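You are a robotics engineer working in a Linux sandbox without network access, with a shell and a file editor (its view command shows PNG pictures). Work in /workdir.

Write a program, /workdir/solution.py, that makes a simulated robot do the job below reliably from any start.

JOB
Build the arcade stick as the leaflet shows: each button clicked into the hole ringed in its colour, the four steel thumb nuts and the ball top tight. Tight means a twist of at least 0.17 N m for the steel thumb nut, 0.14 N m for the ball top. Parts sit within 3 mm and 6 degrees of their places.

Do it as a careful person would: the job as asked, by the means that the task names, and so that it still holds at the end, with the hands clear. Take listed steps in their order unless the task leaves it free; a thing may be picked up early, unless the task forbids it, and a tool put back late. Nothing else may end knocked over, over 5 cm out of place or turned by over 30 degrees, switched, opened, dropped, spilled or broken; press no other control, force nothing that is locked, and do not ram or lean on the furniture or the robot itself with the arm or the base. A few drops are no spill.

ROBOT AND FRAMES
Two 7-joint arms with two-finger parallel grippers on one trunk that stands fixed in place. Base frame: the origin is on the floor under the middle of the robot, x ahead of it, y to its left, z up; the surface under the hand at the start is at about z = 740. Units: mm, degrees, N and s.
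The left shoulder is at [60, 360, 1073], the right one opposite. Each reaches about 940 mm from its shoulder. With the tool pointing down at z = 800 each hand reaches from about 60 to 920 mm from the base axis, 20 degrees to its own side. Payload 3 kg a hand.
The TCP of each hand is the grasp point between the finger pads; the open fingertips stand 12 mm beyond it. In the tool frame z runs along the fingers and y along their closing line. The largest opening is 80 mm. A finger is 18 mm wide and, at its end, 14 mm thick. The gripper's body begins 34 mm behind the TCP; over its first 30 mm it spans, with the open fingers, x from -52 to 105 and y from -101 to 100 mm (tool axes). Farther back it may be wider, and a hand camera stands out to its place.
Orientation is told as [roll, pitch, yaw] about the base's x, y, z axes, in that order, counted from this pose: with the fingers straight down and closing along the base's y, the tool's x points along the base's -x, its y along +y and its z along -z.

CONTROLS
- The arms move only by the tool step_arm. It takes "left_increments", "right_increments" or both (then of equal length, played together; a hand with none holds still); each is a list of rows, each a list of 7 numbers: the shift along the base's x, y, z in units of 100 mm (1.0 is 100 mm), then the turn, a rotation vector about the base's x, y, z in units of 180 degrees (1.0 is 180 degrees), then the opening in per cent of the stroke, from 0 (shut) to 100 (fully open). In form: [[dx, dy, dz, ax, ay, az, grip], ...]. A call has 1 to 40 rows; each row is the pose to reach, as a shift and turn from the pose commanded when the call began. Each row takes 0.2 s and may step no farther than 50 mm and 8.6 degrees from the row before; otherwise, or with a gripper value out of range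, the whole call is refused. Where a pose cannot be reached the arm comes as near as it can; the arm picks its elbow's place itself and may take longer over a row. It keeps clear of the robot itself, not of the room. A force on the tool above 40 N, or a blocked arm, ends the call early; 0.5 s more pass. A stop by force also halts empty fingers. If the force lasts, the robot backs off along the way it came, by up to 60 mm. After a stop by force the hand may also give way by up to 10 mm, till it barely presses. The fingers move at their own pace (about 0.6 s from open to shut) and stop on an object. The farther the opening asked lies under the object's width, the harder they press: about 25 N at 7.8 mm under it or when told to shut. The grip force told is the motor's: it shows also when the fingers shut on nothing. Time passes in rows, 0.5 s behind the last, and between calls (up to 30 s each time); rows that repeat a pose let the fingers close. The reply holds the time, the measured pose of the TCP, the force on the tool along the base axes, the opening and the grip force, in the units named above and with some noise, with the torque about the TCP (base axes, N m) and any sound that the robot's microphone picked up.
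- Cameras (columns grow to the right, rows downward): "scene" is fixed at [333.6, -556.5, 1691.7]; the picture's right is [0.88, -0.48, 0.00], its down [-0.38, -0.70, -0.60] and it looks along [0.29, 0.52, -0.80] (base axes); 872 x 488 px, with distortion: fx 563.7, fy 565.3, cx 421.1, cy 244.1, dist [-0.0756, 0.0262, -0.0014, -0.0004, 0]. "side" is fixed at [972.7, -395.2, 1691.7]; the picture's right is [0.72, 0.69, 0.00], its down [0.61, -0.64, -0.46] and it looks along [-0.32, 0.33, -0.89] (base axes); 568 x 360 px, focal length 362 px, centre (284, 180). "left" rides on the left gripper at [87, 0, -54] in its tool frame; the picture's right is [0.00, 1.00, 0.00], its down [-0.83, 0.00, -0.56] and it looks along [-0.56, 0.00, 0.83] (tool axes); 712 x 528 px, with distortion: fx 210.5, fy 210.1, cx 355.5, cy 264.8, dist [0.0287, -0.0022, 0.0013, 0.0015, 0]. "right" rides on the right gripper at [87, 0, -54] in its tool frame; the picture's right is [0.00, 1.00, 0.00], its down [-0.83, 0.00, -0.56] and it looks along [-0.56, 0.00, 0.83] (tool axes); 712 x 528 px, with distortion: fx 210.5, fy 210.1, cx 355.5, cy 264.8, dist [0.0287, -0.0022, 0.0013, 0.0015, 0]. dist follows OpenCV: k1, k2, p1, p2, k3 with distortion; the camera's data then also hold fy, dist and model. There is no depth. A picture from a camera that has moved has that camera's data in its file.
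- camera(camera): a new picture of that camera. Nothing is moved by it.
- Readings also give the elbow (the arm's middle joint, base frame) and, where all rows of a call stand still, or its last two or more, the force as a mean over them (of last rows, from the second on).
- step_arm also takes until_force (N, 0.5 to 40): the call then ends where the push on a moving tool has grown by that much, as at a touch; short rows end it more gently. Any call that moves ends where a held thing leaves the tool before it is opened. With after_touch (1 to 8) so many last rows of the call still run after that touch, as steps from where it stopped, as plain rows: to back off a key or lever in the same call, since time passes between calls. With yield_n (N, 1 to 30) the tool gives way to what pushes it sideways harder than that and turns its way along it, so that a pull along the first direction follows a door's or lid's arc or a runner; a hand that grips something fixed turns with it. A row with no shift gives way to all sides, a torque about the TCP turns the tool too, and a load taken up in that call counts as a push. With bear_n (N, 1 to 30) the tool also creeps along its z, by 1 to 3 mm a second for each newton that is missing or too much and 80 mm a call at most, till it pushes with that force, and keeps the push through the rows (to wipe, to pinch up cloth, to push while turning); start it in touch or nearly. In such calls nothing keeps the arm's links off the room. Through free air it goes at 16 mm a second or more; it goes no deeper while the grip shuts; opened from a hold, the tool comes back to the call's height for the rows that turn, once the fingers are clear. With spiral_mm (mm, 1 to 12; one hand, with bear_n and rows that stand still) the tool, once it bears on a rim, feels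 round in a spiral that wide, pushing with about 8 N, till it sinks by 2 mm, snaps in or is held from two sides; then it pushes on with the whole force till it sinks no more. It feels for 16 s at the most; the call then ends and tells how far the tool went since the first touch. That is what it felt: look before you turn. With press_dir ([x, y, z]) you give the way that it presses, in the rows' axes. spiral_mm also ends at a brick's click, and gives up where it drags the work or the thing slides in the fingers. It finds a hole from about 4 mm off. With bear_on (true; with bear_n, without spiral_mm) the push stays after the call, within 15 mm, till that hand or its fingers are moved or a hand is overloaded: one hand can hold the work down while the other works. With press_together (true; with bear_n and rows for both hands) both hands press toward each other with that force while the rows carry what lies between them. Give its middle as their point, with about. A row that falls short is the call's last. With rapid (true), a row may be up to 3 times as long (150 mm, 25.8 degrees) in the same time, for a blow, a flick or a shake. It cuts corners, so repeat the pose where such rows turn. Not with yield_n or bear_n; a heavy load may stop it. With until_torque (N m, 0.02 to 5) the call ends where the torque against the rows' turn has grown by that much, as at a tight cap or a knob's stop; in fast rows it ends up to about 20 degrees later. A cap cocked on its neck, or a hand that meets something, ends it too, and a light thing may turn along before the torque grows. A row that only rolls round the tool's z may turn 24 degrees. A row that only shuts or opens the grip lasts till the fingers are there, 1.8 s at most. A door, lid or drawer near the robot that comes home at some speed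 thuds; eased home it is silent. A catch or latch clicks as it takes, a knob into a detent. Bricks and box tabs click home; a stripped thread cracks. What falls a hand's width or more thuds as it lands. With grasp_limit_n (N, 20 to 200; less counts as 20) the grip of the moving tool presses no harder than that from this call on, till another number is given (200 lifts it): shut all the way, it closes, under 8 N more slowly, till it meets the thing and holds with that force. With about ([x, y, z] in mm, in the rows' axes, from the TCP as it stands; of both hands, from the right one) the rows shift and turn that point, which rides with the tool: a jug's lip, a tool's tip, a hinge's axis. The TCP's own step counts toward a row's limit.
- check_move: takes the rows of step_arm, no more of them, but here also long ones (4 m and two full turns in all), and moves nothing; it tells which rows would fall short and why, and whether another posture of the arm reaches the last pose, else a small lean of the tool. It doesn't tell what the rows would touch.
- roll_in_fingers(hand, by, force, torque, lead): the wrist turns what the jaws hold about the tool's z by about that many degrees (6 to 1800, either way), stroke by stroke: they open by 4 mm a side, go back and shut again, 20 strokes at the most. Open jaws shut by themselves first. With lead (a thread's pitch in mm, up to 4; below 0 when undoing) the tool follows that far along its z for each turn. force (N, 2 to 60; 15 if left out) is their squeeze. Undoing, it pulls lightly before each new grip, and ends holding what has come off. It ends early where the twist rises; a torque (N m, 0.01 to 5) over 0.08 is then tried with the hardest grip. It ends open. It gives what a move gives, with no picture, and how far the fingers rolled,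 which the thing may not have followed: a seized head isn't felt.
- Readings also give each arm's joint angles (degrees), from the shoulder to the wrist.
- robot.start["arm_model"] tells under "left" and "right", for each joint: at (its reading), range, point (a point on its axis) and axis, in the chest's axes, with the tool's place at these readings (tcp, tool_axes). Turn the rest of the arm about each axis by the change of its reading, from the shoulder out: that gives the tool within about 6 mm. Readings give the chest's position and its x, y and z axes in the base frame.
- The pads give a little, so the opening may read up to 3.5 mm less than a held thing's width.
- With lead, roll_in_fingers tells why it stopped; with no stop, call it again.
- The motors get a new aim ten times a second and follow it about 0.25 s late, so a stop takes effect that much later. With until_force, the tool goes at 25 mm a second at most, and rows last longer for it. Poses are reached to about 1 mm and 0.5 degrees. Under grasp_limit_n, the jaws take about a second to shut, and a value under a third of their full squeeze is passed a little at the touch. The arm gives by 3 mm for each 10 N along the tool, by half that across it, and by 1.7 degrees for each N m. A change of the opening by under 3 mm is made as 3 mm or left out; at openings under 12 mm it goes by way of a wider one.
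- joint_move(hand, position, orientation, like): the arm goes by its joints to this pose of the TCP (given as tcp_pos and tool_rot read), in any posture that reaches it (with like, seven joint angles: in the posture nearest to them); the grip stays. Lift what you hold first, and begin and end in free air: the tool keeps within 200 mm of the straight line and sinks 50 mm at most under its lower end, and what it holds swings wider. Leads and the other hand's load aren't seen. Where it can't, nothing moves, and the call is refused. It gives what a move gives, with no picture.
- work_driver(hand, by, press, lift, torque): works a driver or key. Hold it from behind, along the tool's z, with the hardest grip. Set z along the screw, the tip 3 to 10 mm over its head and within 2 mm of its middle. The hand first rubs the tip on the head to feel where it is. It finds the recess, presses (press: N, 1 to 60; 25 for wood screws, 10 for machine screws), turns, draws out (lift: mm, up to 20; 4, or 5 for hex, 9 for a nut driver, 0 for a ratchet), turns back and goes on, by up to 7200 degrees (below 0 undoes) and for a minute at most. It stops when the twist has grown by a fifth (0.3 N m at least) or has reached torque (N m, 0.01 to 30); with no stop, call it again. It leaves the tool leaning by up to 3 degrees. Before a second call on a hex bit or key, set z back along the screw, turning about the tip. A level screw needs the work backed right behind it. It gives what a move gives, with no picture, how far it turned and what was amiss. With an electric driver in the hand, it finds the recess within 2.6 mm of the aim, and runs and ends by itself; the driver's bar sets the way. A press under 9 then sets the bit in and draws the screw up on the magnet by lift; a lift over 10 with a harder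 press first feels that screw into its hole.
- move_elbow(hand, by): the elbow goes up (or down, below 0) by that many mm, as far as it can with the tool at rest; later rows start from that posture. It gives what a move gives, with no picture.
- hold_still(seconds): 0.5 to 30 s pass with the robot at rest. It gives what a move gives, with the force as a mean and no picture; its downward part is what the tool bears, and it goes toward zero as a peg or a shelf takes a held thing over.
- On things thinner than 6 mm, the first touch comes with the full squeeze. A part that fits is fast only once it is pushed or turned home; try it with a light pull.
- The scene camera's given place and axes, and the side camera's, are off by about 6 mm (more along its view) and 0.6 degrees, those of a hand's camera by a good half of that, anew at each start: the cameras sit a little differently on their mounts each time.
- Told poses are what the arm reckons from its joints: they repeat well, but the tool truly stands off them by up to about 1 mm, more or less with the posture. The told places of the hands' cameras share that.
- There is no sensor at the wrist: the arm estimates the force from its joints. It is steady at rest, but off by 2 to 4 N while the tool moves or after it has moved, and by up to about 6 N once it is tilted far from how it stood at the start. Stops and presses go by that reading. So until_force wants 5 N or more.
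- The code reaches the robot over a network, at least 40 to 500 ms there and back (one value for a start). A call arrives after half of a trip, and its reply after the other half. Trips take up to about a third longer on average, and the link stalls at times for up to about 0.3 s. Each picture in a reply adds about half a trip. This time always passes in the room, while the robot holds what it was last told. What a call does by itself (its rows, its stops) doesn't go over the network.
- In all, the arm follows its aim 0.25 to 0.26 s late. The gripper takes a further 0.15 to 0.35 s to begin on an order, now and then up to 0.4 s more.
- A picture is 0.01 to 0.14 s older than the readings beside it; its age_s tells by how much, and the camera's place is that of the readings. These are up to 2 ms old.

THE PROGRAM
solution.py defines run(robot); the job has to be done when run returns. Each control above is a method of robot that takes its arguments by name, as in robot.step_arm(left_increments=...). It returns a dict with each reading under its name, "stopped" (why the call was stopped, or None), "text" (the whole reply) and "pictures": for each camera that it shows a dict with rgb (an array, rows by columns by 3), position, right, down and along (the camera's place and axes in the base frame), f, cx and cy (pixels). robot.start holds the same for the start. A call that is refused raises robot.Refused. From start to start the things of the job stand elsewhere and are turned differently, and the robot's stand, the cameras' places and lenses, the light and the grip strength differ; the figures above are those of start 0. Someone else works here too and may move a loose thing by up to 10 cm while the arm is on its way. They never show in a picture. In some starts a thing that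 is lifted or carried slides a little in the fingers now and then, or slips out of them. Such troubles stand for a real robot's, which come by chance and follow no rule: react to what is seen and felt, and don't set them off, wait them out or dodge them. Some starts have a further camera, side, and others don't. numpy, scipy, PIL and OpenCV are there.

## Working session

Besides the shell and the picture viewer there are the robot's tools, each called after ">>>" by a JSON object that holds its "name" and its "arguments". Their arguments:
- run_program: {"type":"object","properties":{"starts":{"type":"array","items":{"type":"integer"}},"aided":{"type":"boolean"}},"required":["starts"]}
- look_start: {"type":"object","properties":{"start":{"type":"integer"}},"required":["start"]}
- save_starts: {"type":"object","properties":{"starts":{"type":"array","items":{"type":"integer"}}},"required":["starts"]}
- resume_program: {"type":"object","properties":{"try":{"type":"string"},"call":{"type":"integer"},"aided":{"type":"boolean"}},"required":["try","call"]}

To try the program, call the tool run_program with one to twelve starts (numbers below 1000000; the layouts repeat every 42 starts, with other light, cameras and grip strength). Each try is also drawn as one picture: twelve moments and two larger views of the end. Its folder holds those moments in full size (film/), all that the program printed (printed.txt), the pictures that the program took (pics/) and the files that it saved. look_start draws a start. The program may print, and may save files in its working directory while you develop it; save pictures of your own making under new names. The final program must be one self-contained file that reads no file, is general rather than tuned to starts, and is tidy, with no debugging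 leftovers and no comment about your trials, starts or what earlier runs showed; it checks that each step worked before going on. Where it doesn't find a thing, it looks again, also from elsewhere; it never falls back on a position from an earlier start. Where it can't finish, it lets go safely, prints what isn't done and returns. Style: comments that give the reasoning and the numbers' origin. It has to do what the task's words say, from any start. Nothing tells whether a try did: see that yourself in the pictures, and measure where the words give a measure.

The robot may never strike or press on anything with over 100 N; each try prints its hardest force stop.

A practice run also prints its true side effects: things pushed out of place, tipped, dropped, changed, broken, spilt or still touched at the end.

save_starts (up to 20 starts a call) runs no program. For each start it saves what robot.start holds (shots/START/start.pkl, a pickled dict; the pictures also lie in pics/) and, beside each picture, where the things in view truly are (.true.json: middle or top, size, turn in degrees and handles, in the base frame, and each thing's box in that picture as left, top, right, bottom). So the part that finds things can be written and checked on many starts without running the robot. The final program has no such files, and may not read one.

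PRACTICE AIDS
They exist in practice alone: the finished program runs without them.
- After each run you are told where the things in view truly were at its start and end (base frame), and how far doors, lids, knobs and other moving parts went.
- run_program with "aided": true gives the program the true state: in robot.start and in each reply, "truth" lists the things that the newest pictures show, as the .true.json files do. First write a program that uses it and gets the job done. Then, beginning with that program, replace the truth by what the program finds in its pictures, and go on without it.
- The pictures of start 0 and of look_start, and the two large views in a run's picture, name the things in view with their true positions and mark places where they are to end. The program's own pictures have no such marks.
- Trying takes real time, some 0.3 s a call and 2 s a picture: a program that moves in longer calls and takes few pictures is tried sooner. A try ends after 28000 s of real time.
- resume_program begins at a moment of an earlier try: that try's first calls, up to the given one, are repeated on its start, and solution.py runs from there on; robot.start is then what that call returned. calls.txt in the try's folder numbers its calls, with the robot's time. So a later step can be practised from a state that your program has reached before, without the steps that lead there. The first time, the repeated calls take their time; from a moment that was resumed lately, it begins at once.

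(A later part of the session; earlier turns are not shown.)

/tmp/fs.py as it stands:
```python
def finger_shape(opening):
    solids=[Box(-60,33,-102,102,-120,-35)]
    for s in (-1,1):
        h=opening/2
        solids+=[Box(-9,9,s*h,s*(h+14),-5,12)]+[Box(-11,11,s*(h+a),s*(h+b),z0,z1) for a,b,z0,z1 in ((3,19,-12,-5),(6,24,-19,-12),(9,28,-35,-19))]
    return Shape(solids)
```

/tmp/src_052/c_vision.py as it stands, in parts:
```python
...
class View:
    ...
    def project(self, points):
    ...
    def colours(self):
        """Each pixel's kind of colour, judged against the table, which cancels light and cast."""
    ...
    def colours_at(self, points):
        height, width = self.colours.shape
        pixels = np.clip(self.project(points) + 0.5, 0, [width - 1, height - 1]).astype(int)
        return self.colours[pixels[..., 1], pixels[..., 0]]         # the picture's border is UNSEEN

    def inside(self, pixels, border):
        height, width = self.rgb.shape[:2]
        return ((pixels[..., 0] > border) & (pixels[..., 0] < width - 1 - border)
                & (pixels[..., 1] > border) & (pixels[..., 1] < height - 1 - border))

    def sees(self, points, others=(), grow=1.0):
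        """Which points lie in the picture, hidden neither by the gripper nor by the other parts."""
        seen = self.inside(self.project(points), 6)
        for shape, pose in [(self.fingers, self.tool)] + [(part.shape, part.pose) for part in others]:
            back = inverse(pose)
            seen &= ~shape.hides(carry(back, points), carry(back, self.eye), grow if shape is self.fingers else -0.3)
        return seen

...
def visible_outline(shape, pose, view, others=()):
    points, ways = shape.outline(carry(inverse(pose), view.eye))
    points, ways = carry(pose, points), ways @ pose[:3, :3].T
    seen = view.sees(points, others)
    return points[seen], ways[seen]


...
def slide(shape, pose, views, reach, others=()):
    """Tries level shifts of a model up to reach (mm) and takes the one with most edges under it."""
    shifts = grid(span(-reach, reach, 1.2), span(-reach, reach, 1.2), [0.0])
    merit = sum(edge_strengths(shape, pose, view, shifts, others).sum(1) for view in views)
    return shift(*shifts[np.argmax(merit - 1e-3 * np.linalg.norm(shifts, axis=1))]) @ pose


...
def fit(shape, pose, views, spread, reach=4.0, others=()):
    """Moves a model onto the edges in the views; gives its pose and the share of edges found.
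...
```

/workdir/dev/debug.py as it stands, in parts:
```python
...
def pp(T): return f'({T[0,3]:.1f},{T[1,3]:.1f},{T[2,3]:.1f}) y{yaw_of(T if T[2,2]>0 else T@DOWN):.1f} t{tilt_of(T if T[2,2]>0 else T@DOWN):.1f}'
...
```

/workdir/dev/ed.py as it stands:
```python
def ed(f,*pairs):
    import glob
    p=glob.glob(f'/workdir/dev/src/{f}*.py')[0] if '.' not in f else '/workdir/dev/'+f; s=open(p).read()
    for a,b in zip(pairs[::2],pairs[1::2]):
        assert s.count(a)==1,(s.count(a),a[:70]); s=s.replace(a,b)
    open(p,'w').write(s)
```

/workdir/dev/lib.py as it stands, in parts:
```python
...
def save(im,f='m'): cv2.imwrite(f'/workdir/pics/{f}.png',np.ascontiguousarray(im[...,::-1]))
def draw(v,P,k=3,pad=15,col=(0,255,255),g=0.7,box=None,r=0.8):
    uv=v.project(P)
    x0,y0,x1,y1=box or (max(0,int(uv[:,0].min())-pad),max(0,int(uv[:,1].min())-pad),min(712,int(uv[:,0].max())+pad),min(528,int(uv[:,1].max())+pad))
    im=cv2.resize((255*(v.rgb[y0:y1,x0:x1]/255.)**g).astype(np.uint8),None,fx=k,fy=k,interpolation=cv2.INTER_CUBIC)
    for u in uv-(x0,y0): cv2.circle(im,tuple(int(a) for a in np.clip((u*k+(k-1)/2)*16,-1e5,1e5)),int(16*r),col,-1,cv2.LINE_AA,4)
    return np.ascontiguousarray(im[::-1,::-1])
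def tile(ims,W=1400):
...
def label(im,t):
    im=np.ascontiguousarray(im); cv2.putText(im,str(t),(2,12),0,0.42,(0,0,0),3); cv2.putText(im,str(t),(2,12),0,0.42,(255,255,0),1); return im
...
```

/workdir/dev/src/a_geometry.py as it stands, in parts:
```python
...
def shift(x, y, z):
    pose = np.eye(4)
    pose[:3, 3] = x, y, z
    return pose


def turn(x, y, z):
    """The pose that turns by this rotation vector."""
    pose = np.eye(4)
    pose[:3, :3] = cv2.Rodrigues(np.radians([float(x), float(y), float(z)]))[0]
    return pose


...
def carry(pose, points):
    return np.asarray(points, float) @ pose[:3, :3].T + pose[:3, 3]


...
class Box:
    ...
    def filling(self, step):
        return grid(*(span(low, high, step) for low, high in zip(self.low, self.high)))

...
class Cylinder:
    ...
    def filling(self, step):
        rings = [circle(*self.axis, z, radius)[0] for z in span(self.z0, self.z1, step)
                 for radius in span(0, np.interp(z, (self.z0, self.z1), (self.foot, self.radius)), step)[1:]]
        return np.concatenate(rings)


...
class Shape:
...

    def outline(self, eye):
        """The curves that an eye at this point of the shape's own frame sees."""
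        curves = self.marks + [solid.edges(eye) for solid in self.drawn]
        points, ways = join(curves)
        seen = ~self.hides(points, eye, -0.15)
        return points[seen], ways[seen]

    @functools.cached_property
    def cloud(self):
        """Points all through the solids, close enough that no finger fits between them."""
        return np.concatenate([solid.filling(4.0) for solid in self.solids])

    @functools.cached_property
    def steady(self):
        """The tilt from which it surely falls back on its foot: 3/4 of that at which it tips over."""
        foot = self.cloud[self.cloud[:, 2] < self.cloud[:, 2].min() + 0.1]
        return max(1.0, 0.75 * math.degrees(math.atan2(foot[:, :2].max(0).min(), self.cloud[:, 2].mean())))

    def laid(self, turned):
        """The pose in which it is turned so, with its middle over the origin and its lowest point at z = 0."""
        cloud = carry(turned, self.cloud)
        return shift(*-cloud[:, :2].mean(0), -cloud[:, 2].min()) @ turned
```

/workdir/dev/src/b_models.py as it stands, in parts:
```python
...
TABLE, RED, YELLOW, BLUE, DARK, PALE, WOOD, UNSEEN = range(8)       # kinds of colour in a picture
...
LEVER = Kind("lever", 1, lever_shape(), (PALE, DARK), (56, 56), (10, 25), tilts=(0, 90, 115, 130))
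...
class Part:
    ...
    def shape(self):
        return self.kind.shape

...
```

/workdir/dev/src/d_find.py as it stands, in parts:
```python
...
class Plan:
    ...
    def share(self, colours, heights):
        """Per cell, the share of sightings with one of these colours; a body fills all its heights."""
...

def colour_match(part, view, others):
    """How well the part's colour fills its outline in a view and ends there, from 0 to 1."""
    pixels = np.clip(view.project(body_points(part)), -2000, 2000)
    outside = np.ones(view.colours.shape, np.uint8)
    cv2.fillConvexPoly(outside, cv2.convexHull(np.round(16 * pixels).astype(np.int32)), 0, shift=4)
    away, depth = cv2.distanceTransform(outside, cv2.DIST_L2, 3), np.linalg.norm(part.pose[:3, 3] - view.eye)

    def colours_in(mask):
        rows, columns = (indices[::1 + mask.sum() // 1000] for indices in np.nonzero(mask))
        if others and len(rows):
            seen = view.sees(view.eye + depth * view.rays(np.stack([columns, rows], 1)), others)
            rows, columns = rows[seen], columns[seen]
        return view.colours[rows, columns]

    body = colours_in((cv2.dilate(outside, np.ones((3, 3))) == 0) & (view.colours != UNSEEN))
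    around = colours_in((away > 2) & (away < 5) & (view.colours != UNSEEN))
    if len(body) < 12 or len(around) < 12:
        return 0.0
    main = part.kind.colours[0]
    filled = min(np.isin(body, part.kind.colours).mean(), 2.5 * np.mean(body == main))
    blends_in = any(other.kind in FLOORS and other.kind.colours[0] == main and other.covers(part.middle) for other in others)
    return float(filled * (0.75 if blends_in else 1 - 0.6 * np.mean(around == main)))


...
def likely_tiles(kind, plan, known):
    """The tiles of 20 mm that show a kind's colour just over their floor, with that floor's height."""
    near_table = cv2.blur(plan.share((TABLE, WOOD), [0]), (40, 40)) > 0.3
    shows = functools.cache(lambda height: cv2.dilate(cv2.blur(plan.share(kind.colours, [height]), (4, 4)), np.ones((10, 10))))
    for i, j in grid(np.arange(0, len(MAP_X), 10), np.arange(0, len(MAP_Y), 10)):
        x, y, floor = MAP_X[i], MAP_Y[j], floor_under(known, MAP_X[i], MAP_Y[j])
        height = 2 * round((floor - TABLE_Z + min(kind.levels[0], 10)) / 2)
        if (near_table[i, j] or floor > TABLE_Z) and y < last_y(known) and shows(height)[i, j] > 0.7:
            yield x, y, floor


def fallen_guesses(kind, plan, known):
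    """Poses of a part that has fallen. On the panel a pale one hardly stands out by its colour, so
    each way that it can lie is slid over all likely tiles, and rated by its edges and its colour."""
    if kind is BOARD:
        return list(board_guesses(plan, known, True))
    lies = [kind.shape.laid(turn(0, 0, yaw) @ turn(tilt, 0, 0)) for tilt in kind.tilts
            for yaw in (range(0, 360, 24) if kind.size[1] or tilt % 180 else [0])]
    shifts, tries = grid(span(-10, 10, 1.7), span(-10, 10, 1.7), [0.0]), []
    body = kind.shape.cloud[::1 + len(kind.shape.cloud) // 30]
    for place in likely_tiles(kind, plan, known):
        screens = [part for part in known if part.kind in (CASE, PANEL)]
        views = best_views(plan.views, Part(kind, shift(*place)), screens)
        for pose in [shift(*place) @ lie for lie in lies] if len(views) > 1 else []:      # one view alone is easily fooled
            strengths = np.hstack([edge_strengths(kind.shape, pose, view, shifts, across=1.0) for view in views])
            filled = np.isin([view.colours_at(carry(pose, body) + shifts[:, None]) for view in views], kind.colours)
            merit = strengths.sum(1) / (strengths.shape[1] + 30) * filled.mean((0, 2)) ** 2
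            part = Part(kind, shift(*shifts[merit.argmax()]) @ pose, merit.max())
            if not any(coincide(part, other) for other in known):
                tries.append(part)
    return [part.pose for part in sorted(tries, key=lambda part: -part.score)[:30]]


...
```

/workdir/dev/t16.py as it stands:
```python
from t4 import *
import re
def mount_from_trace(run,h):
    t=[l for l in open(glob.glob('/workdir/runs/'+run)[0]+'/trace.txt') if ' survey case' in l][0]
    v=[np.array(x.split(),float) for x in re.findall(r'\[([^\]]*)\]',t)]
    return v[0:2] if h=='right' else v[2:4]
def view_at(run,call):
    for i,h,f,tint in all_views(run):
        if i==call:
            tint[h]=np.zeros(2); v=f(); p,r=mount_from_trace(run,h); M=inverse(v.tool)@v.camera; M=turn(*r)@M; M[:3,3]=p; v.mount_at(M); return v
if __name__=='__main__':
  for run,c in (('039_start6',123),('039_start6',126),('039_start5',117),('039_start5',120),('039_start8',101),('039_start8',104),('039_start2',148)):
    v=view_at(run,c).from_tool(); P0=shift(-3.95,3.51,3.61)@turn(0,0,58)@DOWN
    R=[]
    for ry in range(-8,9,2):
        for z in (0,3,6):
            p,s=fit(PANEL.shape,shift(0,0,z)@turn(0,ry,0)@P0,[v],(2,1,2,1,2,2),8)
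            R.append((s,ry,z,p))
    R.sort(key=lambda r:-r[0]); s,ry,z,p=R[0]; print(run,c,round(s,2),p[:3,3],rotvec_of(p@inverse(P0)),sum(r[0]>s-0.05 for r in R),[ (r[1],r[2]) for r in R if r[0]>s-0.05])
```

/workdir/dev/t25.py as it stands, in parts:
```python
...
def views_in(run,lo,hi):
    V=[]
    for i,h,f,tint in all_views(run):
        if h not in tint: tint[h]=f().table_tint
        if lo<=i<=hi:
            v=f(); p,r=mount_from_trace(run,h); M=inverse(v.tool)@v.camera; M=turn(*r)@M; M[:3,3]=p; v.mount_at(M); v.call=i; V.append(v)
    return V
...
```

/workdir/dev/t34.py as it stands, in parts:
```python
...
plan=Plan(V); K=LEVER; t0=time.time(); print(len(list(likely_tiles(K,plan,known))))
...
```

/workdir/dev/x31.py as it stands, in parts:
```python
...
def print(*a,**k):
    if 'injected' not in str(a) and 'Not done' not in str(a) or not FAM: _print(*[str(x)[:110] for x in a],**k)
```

```bash
cd /workdir/dev; cat src/h_job.py; cat x31.py; cat build.py; cat t34.py; cat t25.py
```

```text
# ---------------------------------------------------------------- the job

PANEL_Z = RIM_Z + PANEL_TOP
LEVER_Z = 6.0
TIP_Z = LEVER_Z + SHAFT_TOP
HOVER = 20.0        # from this high a held part doesn't hide its place from the camera
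STROKE = 13 * 23    # degrees, in rows of 23: what the wrist can turn with some range to spare

# Where to try next when a part lands on an edge: the middle, then two rings round it.
FEELING = [(0.0, 0.0)] + [(radius * math.cos(angle), radius * math.sin(angle)) for radius, count in ((0.8, 6), (1.6, 10))
                          for angle in np.arange(count) * 2 * math.pi / count]


@dataclasses.dataclass(eq=False)
class Seat:
    """A part's place, in the case's frame."""
    kind: Kind
    place: tuple
    entry: float            # height over the seat at which the part may first touch something
    halt: float = 0.0       # height at which lowering ends: on a thread or on catches, or to let the part fall
    yaws: tuple = ANY_YAW   # the turns that are as good
    twist: float = 0.0      # what it is screwed down with
    squeeze: float = 200.0  # the grip's limit for that, at which the fingers slip before the thread suffers


class Job(Bench):
    def __init__(self, robot):
        super().__init__(robot)
        self.rings = {}
        self.doubts = []        # what was done, but could not be checked

    def locate(self, view, arm):
        """Fits the case, or the panel once that covers it, and moves all that is built with it."""
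        base = next((part for part in self.built if part.kind is PANEL), self.built[0])
        screens = [part for part in self.built if part.kind not in (CASE, PANEL)]
        if arm.held:
            screens.append(Part(arm.held.kind, view.tool @ arm.held.pose))
        pose = slide(base.shape, base.pose, [view], 6, screens)
        pose, found = fit(base.shape, pose, [view], (2, 2, 1, 0, 0, 1), 4, screens)
        if found < 0.5:
            raise Trouble(f"the {base.kind.name} is not where it was")
        moved = upright(*pose[:3, 3], yaw_of(pose)) @ inverse(base.pose)
        for part in self.built:
            part.pose = moved @ part.pose

    def seat_pose(self, seat, yaw):
        pose = self.built[0].pose @ upright(*seat.place, yaw)
        if seat.place[:2] == LEVER_HOLE and seat.kind is not LEVER:
            pose[:2, 3] = self.known(LEVER).pose[:2, 3]
        return pose

    def locate_shaft(self, view, arm):
        """The lever has some play in the case, so its shaft is sighted by itself."""
        lever = self.known(LEVER)
        screens = [part for part in self.built if part.kind not in (CASE, LEVER)]
        screens.append(Part(arm.held.kind, view.tool @ arm.held.pose))
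        lever.pose, _ = fit(lever.shape, lever.pose, [view], (1.5, 1.5, 0, 0, 0, 0), 3, screens)

    def mount(self, seat):
        """Fetches a part, sets it in at its seat and checks that it is there."""
        fall = seat.halt if seat.kind is WASHER else 0
        grasp = self.fetch(seat.kind, [raised(self.seat_pose(seat, yaw), fall) for yaw in seat.yaws])
        arm, yaw = grasp.arm, yaw_of(inverse(self.built[0].pose) @ grasp.target)
        if seat.kind is PANEL:
            self.fixtures.append(Part(PANEL_REST, grasp.part.pose))
        if seat.twist:      # begin with the wrist wound back as far as it goes
            yaw += YAW_PLAY - 2 - arm.twist(grasp.target @ grasp.hold)

        def home():
            return self.seat_pose(seat, yaw) @ inverse(arm.held.pose)

        on_shaft = seat.kind in (SLEEVE, WASHER, BALL)
        if seat.kind is not PANEL:      # the panel hides the case, which was located just before
            view = self.peer(arm, home(), PEER_Z - 15)
            self.check_held(arm, view)
            self.locate(view, arm)
            if on_shaft:
                self.locate_shaft(view, arm)
        self.travel(arm, raised(home(), seat.entry + HOVER))
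        view = arm.look()
        self.check_held(arm, view)
        if on_shaft:
            self.locate_shaft(view, arm)
        arm.heard = ""
        if seat.twist:
            self.start_thread(arm, seat, home())
            self.screw(arm, seat)
        else:
            self.lower(arm, seat, home())
            if seat.kind.name.endswith("button"):
                self.click(arm, home())
            self.let_go(arm, grasp.opening)
        self.built.append(Part(seat.kind, self.seat_pose(seat, yaw)))
        self.check_seated(arm)

    def check_held(self, arm, view):
        """Measures how far the held part has slid down; a thin plate may also tip between the pads."""
        held, flat = arm.held, arm.held.kind in (PANEL, BOARD, WASHER)
        spread, reach = ((0.3, 0.2, 2, 2, 2, 0.5), 6) if flat else ((0.05, 0.05, 1, 0, 0, 0), 2.5)
        tries = [fit(held.shape, shift(*-slid * view.tool[2, :3]) @ held.pose, [view.from_tool()], spread, reach)
                 for slid in np.arange(0, 9, 1.5)]
        pose, score = max(tries, key=lambda pair: pair[1] - 0.03 * np.linalg.norm((pair[0] - held.pose)[:3, 3]))
        if score < 0.35:
            raise Trouble(f"the {held.kind.name} has shifted in the fingers")
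        held.pose, held.score = pose, score

    def lower(self, arm, seat, home):
        """Lets the held part down to where it halts, and feels round where it lands on an edge."""
        height, enough = seat.entry + 2, seat.halt + min(5, (seat.entry - seat.halt) / 2)
        end = seat.halt - (0 if seat.kind is WASHER else 4)
        for x, y in FEELING:
            tool = home @ shift(x, y, 0)
            arm.move(at_height(arm.pose, home[2, 3] + height + 2), pace=8)
            arm.settle(raised(tool, height + 2))
            height = end + arm.touch(raised(tool, end), pace=1 if height - end < 16 else 2)
            if height < enough:
                return
        raise Trouble(f"the {seat.kind.name} does not go in")

    def click(self, arm, home):
        """Pushes a button home. Its catches take at about 10 N, so the touch before may have done it."""
        for force in (18, 28):
            arm.play([(aim, 0) for aim in arm.rows_to([at_height(arm.pose, home[2, 3] - 12)], 1.5)], until_force=force)
            if "snap" in arm.heard:
                return
        raise Trouble("no click was heard")

    def start_thread(self, arm, seat, home):
        """Sets the held part on its thread under a light push, which is 2.5 mm of the arm's give, and
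        stirs it in a small circle. The chamfers draw it in from some 3 mm off."""
        pushed = raised(home, seat.halt - 2.5)
        arm.move(raised(home, seat.entry + 4), pace=8)
        arm.settle(raised(home, seat.entry + 1.5))
        aims = arm.rows_to([pushed, *(pushed @ shift(x, y, 0) for x, y in FEELING[1:7]), pushed], 1)
        if arm.play([(aim, 0) for aim in aims + aims[-1:] * 2]):        # the jolt as it takes may stop the arm
            arm.play([(aim, 0) for aim in arm.rows_to([at_height(arm.pose, pushed[2, 3])], 1)])

    def screw(self, arm, seat):
        """Turns the part about its own axis, stroke by stroke, till the fingers slip on it."""
        start, hold, wide = arm.told() @ arm.held.pose, inverse(arm.held.pose), arm.held_width + 10
        first, arm.held = arm.aim_for(arm.told()), None
        strokes = math.ceil((seat.halt / PITCH + 0.5) * 360 / STROKE)

        def swing(end, stroke, opening, pause=None):
            """Rolls to an angle of the stroke, and follows the thread but for its last millimetre, which keeps
            the fingertips off the panel. First it may stand for 3 rows with another opening."""
            begin, depth = (first - arm.aim)[[5, 2]]
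            way = np.linspace((begin, depth), (end, min(stroke * STROKE / 360 * PITCH, seat.halt - 1)),
                              math.ceil(abs(end - begin) / 23.01) + 1)
            aims = [arm.aim_for(raised(start @ turn(0, 0, -angle), -down) @ hold) for angle, down in way]
            arm.play(([(aims[0], pause)] * 3 if pause else [(aims[0], opening)]) + [(aim, opening) for aim in aims[1:]])

        def take_anew(stroke):
            swing(0, stroke, wide, wide)
            if abs(arm.grip(0, grasp_limit_n=seat.squeeze) - arm.held_width) > 2.5:
                raise Trouble(f"the {seat.kind.name} has come off its thread")

        for stroke in range(strokes):
            swing(STROKE, stroke + 1, 0)
            take_anew(stroke + 1)
        for _ in range(3):
            # Fingers that shut while they turn bite harder than sliding ones: a weak grip needs that.
            if seat.kind is NUT and arm.read("finger_force") < 33:
                for blow in range(9):
                    swing((blow % 3 + 1) * STROKE / 3, strokes, 0, wide - 4)
                    if blow % 3 == 2:
                        take_anew(strokes)
            if arm.feels_twist(seat.twist):
                return
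            take_anew(strokes)
            swing(STROKE, strokes, 0)
            take_anew(strokes)
        self.doubts.append(f"a {seat.kind.name} is screwed down, but its twist could not be felt")
        arm.grip(wide)

    def shows_seated(self, view, part):
        """Whether a part's edges are seen within 3 mm and 6 degrees of its place."""
        screens = [other for other in self.built if other is not part]
        pose, found = fit(part.shape, part.pose, [view], (2, 2, 0.3, 0, 0, 3 if part.kind.size[1] else 0), 5, screens)
        say('seated', part.kind.name, round(found, 2), (pose - part.pose)[:3, 3], round(yaw_of(inverse(part.pose) @ pose), 1))
        return found > 0.3 and gap(pose, part.pose) < 3 and abs(yaw_of(inverse(part.pose) @ pose)) < 6

    def check_seated(self, arm):
        """Looks at the part that was just set in. If it isn't seen there, it may have fallen off."""
        part, tool = self.built[-1], arm.pose
        for height in (10, 35):
            view = self.peer(arm, tool, PEER_Z + height)
            self.locate(view, arm)
            if self.shows_seated(view, part):
                return
        self.built.remove(part)
        self.seek(arm, *part.pose[:2, 3])
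        if part.kind not in self.missing():
            raise Trouble(f"the {part.kind.name} has not stayed in its place")
        self.built.append(part)
        self.doubts.append(f"a {part.kind.name} was felt to go in, but is not clearly seen in its place")

    def read_rings(self):
        """Which colour rings which big hole; the kit has two buttons of each."""
        arm, panel = self.at_work, self.known(PANEL)
        view = self.look_from(arm, *carry(panel.pose, [40, 0, 0])[:2] + [60, 0], 130, 0)
        self.locate(view, arm)
        seen = [view.colours_at(carry(panel.pose, circle(x, y, PANEL_TOP, 16.5)[0])) for x, y in BIG_HOLES]
        colours = 2 * list(BUTTONS)
        _, picks = linear_sum_assignment([[-np.mean(ring == colour) for colour in colours] for ring in seen])
        self.rings = {hole: BUTTONS[colours[pick]] for hole, pick in zip(BIG_HOLES, picks)}

    def recover(self):
        """Empties the hand, and finds again what has fallen or was moved."""
        arm, place = self.at_work, self.at_work.told()[:2, 3]
        self.unload(arm)
        self.seek(arm, *place)

    def insist(self, seat):
        """Mounts a part; after a trouble it tidies up and tries again."""
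        for attempt in range(6):
            try:
                if attempt:
                    self.recover()
                return self.mount(seat)
            except Missing:
                raise
            except Trouble as trouble:
                print(f"{seat.kind.name}: {trouble}")
        raise Trouble(f"the {seat.kind.name} could not be set in")

    def build(self):
        self.survey()
        self.insist(Seat(BOARD, (45, -5, 14), 6, yaws=(0,)))
        self.insist(Seat(LEVER, (*LEVER_HOLE, LEVER_Z), 10, yaws=(0, 90, 180, 270)))
        self.insist(Seat(PANEL, (0, 0, RIM_Z), STUD_TOP - RIM_Z, yaws=(0,)))
        self.read_rings()
        for stud in STUDS:
            self.insist(Seat(NUT, (*stud, PANEL_Z), STUD_TOP - PANEL_Z, 6.1, twist=0.18))
        for hole in BIG_HOLES + SMALL_HOLES:
            self.insist(Seat(self.rings.get(hole, SMALL_BUTTON), (*hole, PANEL_Z - 22.6), 22, 2))
        self.insist(Seat(SLEEVE, (*LEVER_HOLE, 43.6), TIP_Z - 43.6))
        self.insist(Seat(WASHER, (*LEVER_HOLE, PANEL_Z), TIP_Z - PANEL_Z, 4))
        self.insist(Seat(BALL, (*LEVER_HOLE, TIP_Z - 8), 8, 6.5, twist=0.16, squeeze=25))


    def withdraw(self):
        """Ends with empty hands, out of the way."""
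        for step in (self.unload, self.park) if self.at_work else ():
            try:
                step(self.at_work)
            except Trouble as trouble:
                print(f"While withdrawing: {trouble}")

    def undone(self):
        counts = {kind: kind.count - sum(part.kind is kind for part in self.built) for kind in KINDS if kind not in (CASE, TRAY)}
        return [f"{count} x {kind.name}" for kind, count in counts.items() if count]


def run(robot):
    job = Job(robot)
    try:
        job.build()
    except Trouble as trouble:
        print(f"Stopped: {trouble}.")
    job.withdraw()
    for doubt in job.doubts:
        print(f"Not sure: {doubt}.")
    print(f"Not done, still to be set in: {', '.join(job.undone())}." if job.undone() else "The arcade stick is built.")

import random,re
START=int(re.search(r'start(\d+)',os.getcwd()).group(1)); RNG=random.Random(START); FAM=START//1000
ODDS={1:lambda k:0 if k in (BOARD,LEVER,PANEL) else 0.5 if k.name.endswith('button') and k is not BUTTONS[PALE] else 1,
      2:lambda k:k in (BOARD,LEVER), 3:lambda k:k is PANEL, 4:lambda k:k in (SLEEVE,WASHER,BALL)}.get(FAM,lambda k:0)
ARMED=[False]
def real(kind):
    out={}
    for n,k,r in TAPE.log[-12:]:
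        t=r.get('truth') or []; t=t['things'] if isinstance(t,dict) else t
        for x in t:
            if 'centre' in x and all(w in x['name'] for w in kind.name.split()): out[tuple(x['centre'])]=(x['tilt'],x['yaw'])
    return ' '.join(f'{c[0]:.0f},{c[1]:.0f},{c[2]:.0f}/t{t[0]}' for c,t in out.items())
_pick=Bench.pick
def pick(s,g):
    ok=_pick(s,g)
    if ok and ARMED[0]: ARMED[0]=False; g.arm.fuse=RNG.choice([1,2,3]+list(range(1,19)))
    return ok
Bench.pick=pick
_play=Arm.play
def play(a,rows,**g):
    fuse=getattr(a,'fuse',None)
    if fuse is None or a.held is None or g: return _play(a,rows,**g)
    if fuse>=len(rows): a.fuse-=len(rows); return _play(a,rows,**g)
    kind=a.held.kind; a.held=None; a.fuse=None
    _play(a,rows[:fuse]+[(aim,a.held_width+8) for aim,_ in rows[fuse:fuse+3]])
    say('INJECT',kind.name,pp(a.told())); LASTKIND[0]=kind
    raise Trouble(f'injected drop')
Arm.play=play; LASTKIND=[None]
_rec=Job.recover
def recover(s):
    _rec(s); k=LASTKIND[0]
    if k: say('BELIEF',k.name,' '.join(f'{p.middle.round()}/t{tilt_of(p.pose):.0f}/{p.score:.2f}' for p in s.loose if p.kind is k),'TRUE',real(k))
Job.recover=recover
_insist=Job.insist
def insist(s,seat):
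    ARMED[0]=RNG.random()<ODDS(seat.kind)
    if FAM==4 and (seat.kind is NUT or seat.kind.name.endswith('button')): return
    try: _insist(s,seat)
    except Trouble as e:
        if not FAM or seat.kind is PANEL: raise
        print('FAILED',seat.kind.name,e); say('FAILED',seat.kind.name,e)
        try: s.unload(s.at_work)
        except Trouble: pass
    if (FAM,seat.kind) in ((2,LEVER),(3,PANEL)): raise Trouble('end of test')
Job.insist=insist
_print=print
def print(*a,**k):
    if 'injected' not in str(a) and 'Not done' not in str(a) or not FAM: _print(*[str(x)[:110] for x in a],**k)
import glob,sys
s=''.join(open(f).read() for f in sorted(glob.glob('/workdir/dev/src/*.py')))
a=sys.argv[1:]
if a[:1]!=['final']:
    src=(glob.glob(f'/workdir/runs/{a[0]}')[0],int(a[1])) if len(a)>1 and a[0]!='-' else (None,0)
    s+=open('/workdir/dev/debug.py').read().replace("exec(open('/workdir/dev/traces.py').read())",open('/workdir/dev/traces.py').read())+f'\nRESUME={src!r}\n'
    if len(a)>2: s+=open(a[2]).read()
compile(s,'solution.py','exec'); open('/workdir/solution.py','w').write(s); print(len(s.split('\n')),'lines')
from t25 import *
V=views_in('056_start57',102,111); known=[Part(CASE,upright(595.1,1,740,-89.9))]; scr=list(known)
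known+=[Part(TRAY,upright(752.5,-62,740,94)),Part(LEAFLET,shift(821,0,740)@turn(0,-65,0)@shift(150,0,0))]
plan=Plan(V); K=LEVER; t0=time.time(); print(len(list(likely_tiles(K,plan,known))))
G=fallen_guesses(K,plan,known); print(time.time()-t0); P=sorted([examine(K,g,V,6,scr) for g in G],key=lambda p:-p.score)
for g in G[:5]: print(pp(g))
for p in P[:4]: print(pp(p.pose),p.middle,round(p.score,2))
save(tile(shots(V,P[:2],scr,3)))
from t16 import *
def views_in(run,lo,hi):
    V=[]
    for i,h,f,tint in all_views(run):
        if h not in tint: tint[h]=f().table_tint
        if lo<=i<=hi:
            v=f(); p,r=mount_from_trace(run,h); M=inverse(v.tool)@v.camera; M=turn(*r)@M; M[:3,3]=p; v.mount_at(M); v.call=i; V.append(v)
    return V
def shots(V,parts,known,k=3):
    return [label(draw(v,visible_outline(p.shape,p.pose,v,known)[0],k=k,pad=12,r=0.6),f'{v.call} {p.score:.2f}') for p in parts for v in best_views(V,p,known)]
if __name__=='__main__':
  ims=[]
  for run,lo,hi,kind,c in (('049_start43',58,86,BOARD,(595,100.4)),('049_start46',83,110,BOARD,(595,100)),('049_start51',58,86,BOARD,(595,100.3)),('049_start45',627,634,BUTTONS[BLUE],(590,47))):
    V=views_in(run,lo,hi); known=[Part(CASE,upright(*c,740,-90))]
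    if kind is not BOARD: known.append(Part(PANEL,upright(*c,786,-90)))
    t0=time.time(); P=find_parts(V,[kind],known,True); print(run,len(V),f'{time.time()-t0:.1f}s',[(p.middle,pp(p.pose),round(p.score,2)) for p in P])
    ims+=shots(V,P,known)
  save(tile(ims))
```

```bash
cd /workdir/dev; cat > t35.py <<'E'
from t25 import *
V=views_in('056_start57',102,111)
ims=[]
for v in V:
    p=v.project(np.array([[742,19,763.]]))[0]; print(v.call,p.round(),v.eye.round(),v.sees(np.array([[742,19,763.]])))
    if v.inside(p,10):
        x,y=p.astype(int); r=70
        im=cv2.copyMakeBorder(v.rgb,r,r,r,r,cv2.BORDER_CONSTANT)[y:y+2*r,x:x+2*r]
        pal=np.array([[200,170,120],[255,0,0],[255,255,0],[0,0,255],[0,0,0],[255,255,255],[140,80,20],[0,255,0]],np.uint8)
        cm=cv2.copyMakeBorder(pal[v.colours],r,r,r,r,cv2.BORDER_CONSTANT)[y:y+2*r,x:x+2*r]
        ims.append(label(cv2.resize(np.hstack([im,cm]),None,fx=2,fy=2,interpolation=cv2.INTER_CUBIC),str(v.call)))
save(tile(ims))
E
python3 t35.py; cat lib.py | head -60
```

```text
105 [284. 297.] [596. -72. 927.] [ True]
108 [448. 292.] [573.  54. 927.] [ True]
111 [434.  74.] [702.  46. 926.] [ True]
"""dev helper: executes the source modules in one namespace"""
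import glob,pickle,sys,time,json
for _f in sorted(glob.glob('/workdir/dev/src/*.py')): exec(compile(open(_f).read(),_f,'exec'))
if 'finger_shape' not in globals(): exec(open('/tmp/fs.py').read())
np.set_printoptions(precision=2,suppress=True,linewidth=200)
def told_tool(r,h):
    T=shift(*r[h+'_tcp_pos']); T[:3,:3]=Rotation.from_euler('xyz',r[h+'_tool_rot'],degrees=True).as_matrix()@np.diag([-1.,1,-1]); return T
def loadviews(d,by='tool'):
    log=pickle.load(open(d+'/log.pkl','rb')); V=[]; st=log[0][2]; tint={}
    M={h:inverse(told_tool(st,h))@camera_pose(st['pictures'][h]) for h in ('left','right')}
    for i,(n,k,r) in enumerate(log):
        if 'left_tcp_pos' in r: last=r
        if n=='camera':
            h=k['camera']; pic=r['pictures'][h]
            v=View(pic,told_tool(last,h) if by=='tool' else camera_pose(pic)@inverse(M[h]),M[h],last[h+'_grip_width'],tint.get(h)); tint[h]=v.table_tint; v.hand=h; v.pic=pic; v.call=i; V.append(v)
    return V,M
def save(im,f='m'): cv2.imwrite(f'/workdir/pics/{f}.png',np.ascontiguousarray(im[...,::-1]))
def draw(v,P,k=3,pad=15,col=(0,255,255),g=0.7,box=None,r=0.8):
    uv=v.project(P)
    x0,y0,x1,y1=box or (max(0,int(uv[:,0].min())-pad),max(0,int(uv[:,1].min())-pad),min(712,int(uv[:,0].max())+pad),min(528,int(uv[:,1].max())+pad))
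    im=cv2.resize((255*(v.rgb[y0:y1,x0:x1]/255.)**g).astype(np.uint8),None,fx=k,fy=k,interpolation=cv2.INTER_CUBIC)
    for u in uv-(x0,y0): cv2.circle(im,tuple(int(a) for a in np.clip((u*k+(k-1)/2)*16,-1e5,1e5)),int(16*r),col,-1,cv2.LINE_AA,4)
    return np.ascontiguousarray(im[::-1,::-1])
def tile(ims,W=1400):
    rows=[[]];x=0
    for im in ims:
        im=im[:,:W]
        if x+im.shape[1]>W: rows.append([]);x=0
        rows[-1].append(im);x+=im.shape[1]+2
    out=[]
    for r in rows:
        H=max(i.shape[0] for i in r); o=np.zeros((H+2,W,3),np.uint8);x=0
        for i in r: o[:i.shape[0],x:x+i.shape[1]]=i; x+=i.shape[1]+2
        out.append(o)
    return np.vstack(out)
def label(im,t):
    im=np.ascontiguousarray(im); cv2.putText(im,str(t),(2,12),0,0.42,(0,0,0),3); cv2.putText(im,str(t),(2,12),0,0.42,(255,255,0),1); return im
def truth(s):
    out={}
    for f in sorted(glob.glob(f'/workdir/shots/{s%42}/pics/*.true.json')):
        for t in json.load(open(f))['things']: out[(t['name'],tuple(t['centre']))]=t
    return list(out.values())
def pp(T): return f'({T[0,3]:.1f},{T[1,3]:.1f},{T[2,3]:.1f}) yaw {yaw_of(T):.1f} tilt {tilt_of(T):.1f}'
PAL=np.array([(200,190,150),(255,0,0),(255,255,0),(0,60,255),(0,0,0),(255,255,255),(160,90,20),(120,0,120)],np.uint8)
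```

View /workdir/pics/m.png

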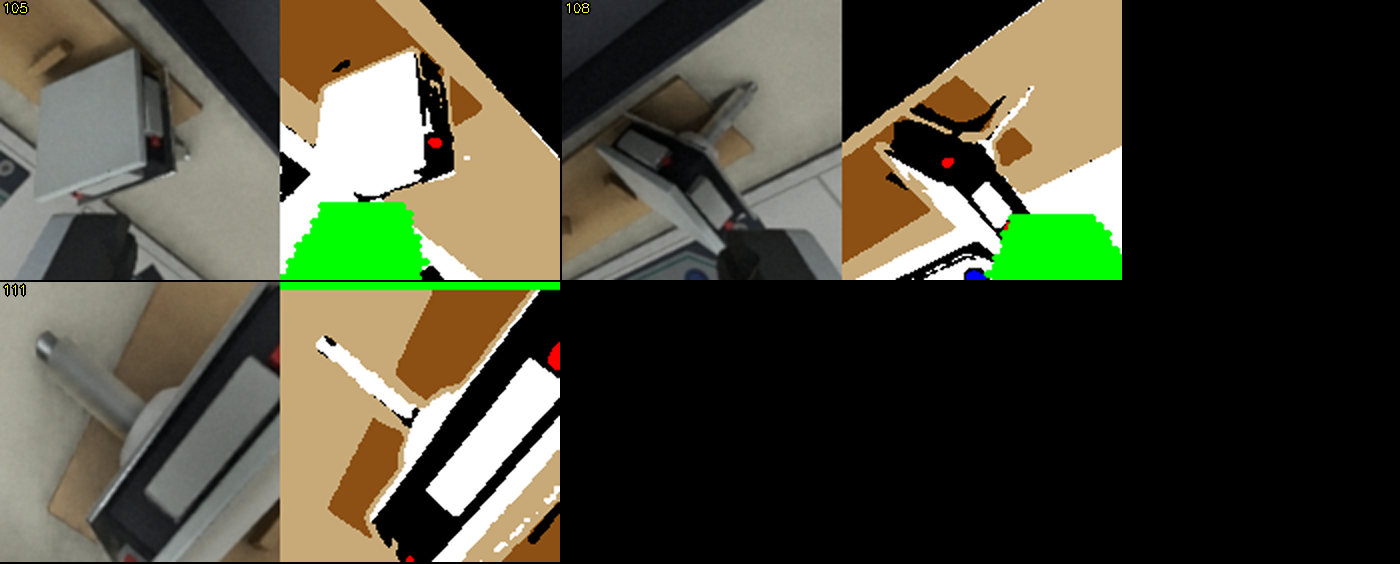

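```bash
cd /workdir/dev; cat > /tmp/e1.py <<'E'
from ed import ed
ed('d','''    near_table = cv2.blur(plan.share((TABLE, WOOD), [0]), (40, 40)) > 0.3
    shows = functools.cache(lambda height: cv2.dilate(cv2.blur(plan.share(kind.colours, [height]), (4, 4)), np.ones((10, 10))))
''','''    @functools.cache
    def shows(height):
        shares = (cv2.blur(plan.share(colours, [height]), (4, 4)) for colours in (kind.colours, kind.colours[:1]))
        return cv2.dilate(filling(*shares), np.ones((10, 10)))

    near_table = cv2.blur(plan.share((TABLE, WOOD), [0]), (40, 40)) > 0.3
''','''            filled = np.isin([view.colours_at(carry(pose, body) + shifts[:, None]) for view in views], kind.colours)
            merit = strengths.sum(1) / (strengths.shape[1] + 30) * filled.mean((0, 2)) ** 2
''','''            seen = np.array([view.colours_at(carry(pose, body) + shifts[:, None]) for view in views])
            filled = filling(np.isin(seen, kind.colours).mean((0, 2)), np.mean(seen == kind.colours[0], axis=(0, 2)))
            merit = strengths.sum(1) / (strengths.shape[1] + 30) * filled ** 2
''','''    filled = min(np.isin(body, part.kind.colours).mean(), 2.5 * np.mean(body == main))
''','''    filled = filling(np.isin(body, part.kind.colours).mean(), np.mean(body == main))
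''','''def colour_match(part''','''def filling(any_colour, main_colour):
    """How well a part's colours fill a patch, from their shares of it; the main one has to make up 40 %."""
    return np.minimum(any_colour, 2.5 * main_colour)


def colour_match(part''')
E
python3 /tmp/e1.py 2>&1 || PYTHONPATH=. python3 /tmp/e1.py; python3 t34.py
```

```text
Traceback (most recent call last):
  File "/tmp/e1.py", line 1, in <module>
    from ed import ed
ModuleNotFoundError: No module named 'ed'
75
15.11648440361023
(751.7,3.3,746.0) yaw -96.0 tilt 0.0
(748.3,0.0,746.0) yaw 48.0 tilt 0.0
(743.3,-1.7,746.0) yaw 144.0 tilt 0.0
(743.3,3.3,746.0) yaw 96.0 tilt 0.0
(753.3,3.3,746.0) yaw 144.0 tilt 0.0
(750.9,15.9,769.3) yaw -48.3 tilt 83.7 [736.13   3.07 771.48] 0.19
(745.5,6.8,746.2) yaw -172.3 tilt 0.0 [745.48   6.79 765.92] 0.17
(741.3,5.1,746.5) yaw -1.6 tilt 0.0 [741.3    5.05 766.16] 0.16
(745.2,6.9,746.3) yaw -170.6 tilt 0.0 [745.21   6.9  766.02] 0.16
```

View /workdir/pics/m.png

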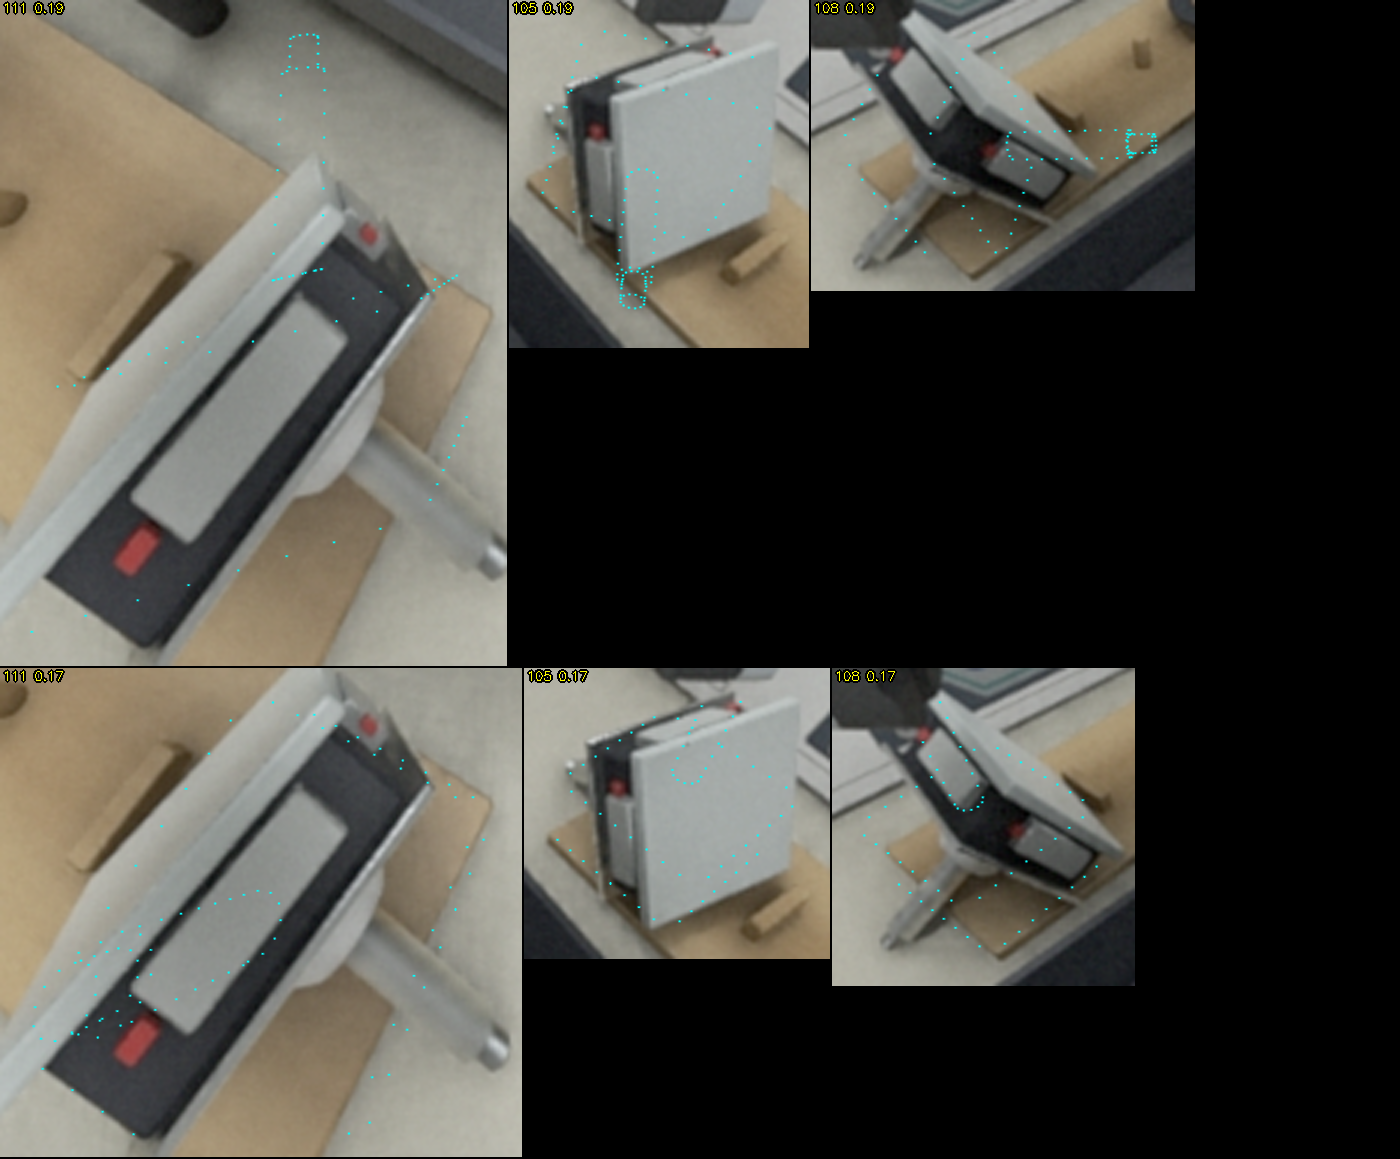

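```bash
cd /workdir/dev; cat > t36.py <<'E'
from t25 import *
V=views_in('056_start57',102,111)
rng=np.random.default_rng(0); best=[]
for yaw in range(0,360,12):
  for tilt in (110,125):
    for dz in (0,8):
      lie=LEVER.shape.laid(turn(0,0,yaw)@turn(tilt,0,0))
      for dx,dy in ((0,0),):
        P=shift(745,12,740+dz)@lie
        P=slide(LEVER.shape,P,V,12)
        P,f=fit(LEVER.shape,P,V,(8,8,8,15,15,15),14); P,f=fit(LEVER.shape,P,V,(8,8,8,15,15,15),4)
        best.append((f,yaw,tilt,dz,P))
best.sort(key=lambda b:-b[0])
for b in best[:6]: print(b[:4],pp(b[4]))
P=best[0][4]; pickle.dump(P,open('/tmp/lev.pkl','wb')); print(P)
save(tile([label(draw(v,visible_outline(LEVER.shape,P,v)[0],k=3 if v.call==111 else 5,pad=12,r=0.9),v.call) for v in V]))
E
python3 t36.py
```

```text
(np.float64(0.6991150442477876), 168, 125, 0) (737.4,-14.8,782.4) yaw 173.5 tilt 120.7
(np.float64(0.6946902654867256), 180, 125, 8) (737.4,-14.8,782.3) yaw 173.5 tilt 120.6
(np.float64(0.6902654867256637), 168, 110, 0) (737.4,-14.8,782.3) yaw 173.4 tilt 120.6
(np.float64(0.6902654867256637), 180, 125, 0) (737.4,-14.8,782.3) yaw 173.5 tilt 120.6
(np.float64(0.5807860262008734), 180, 110, 8) (737.0,-16.4,780.8) yaw 171.8 tilt 118.8
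(np.float64(0.5789473684210527), 168, 125, 8) (737.0,-16.3,780.9) yaw 171.9 tilt 118.8
[[ -0.99   0.07   0.1  737.37]
 [  0.12   0.51   0.85 -14.76]
 [  0.01   0.86  -0.51 782.35]
 [  0.     0.     0.     1.  ]]
```

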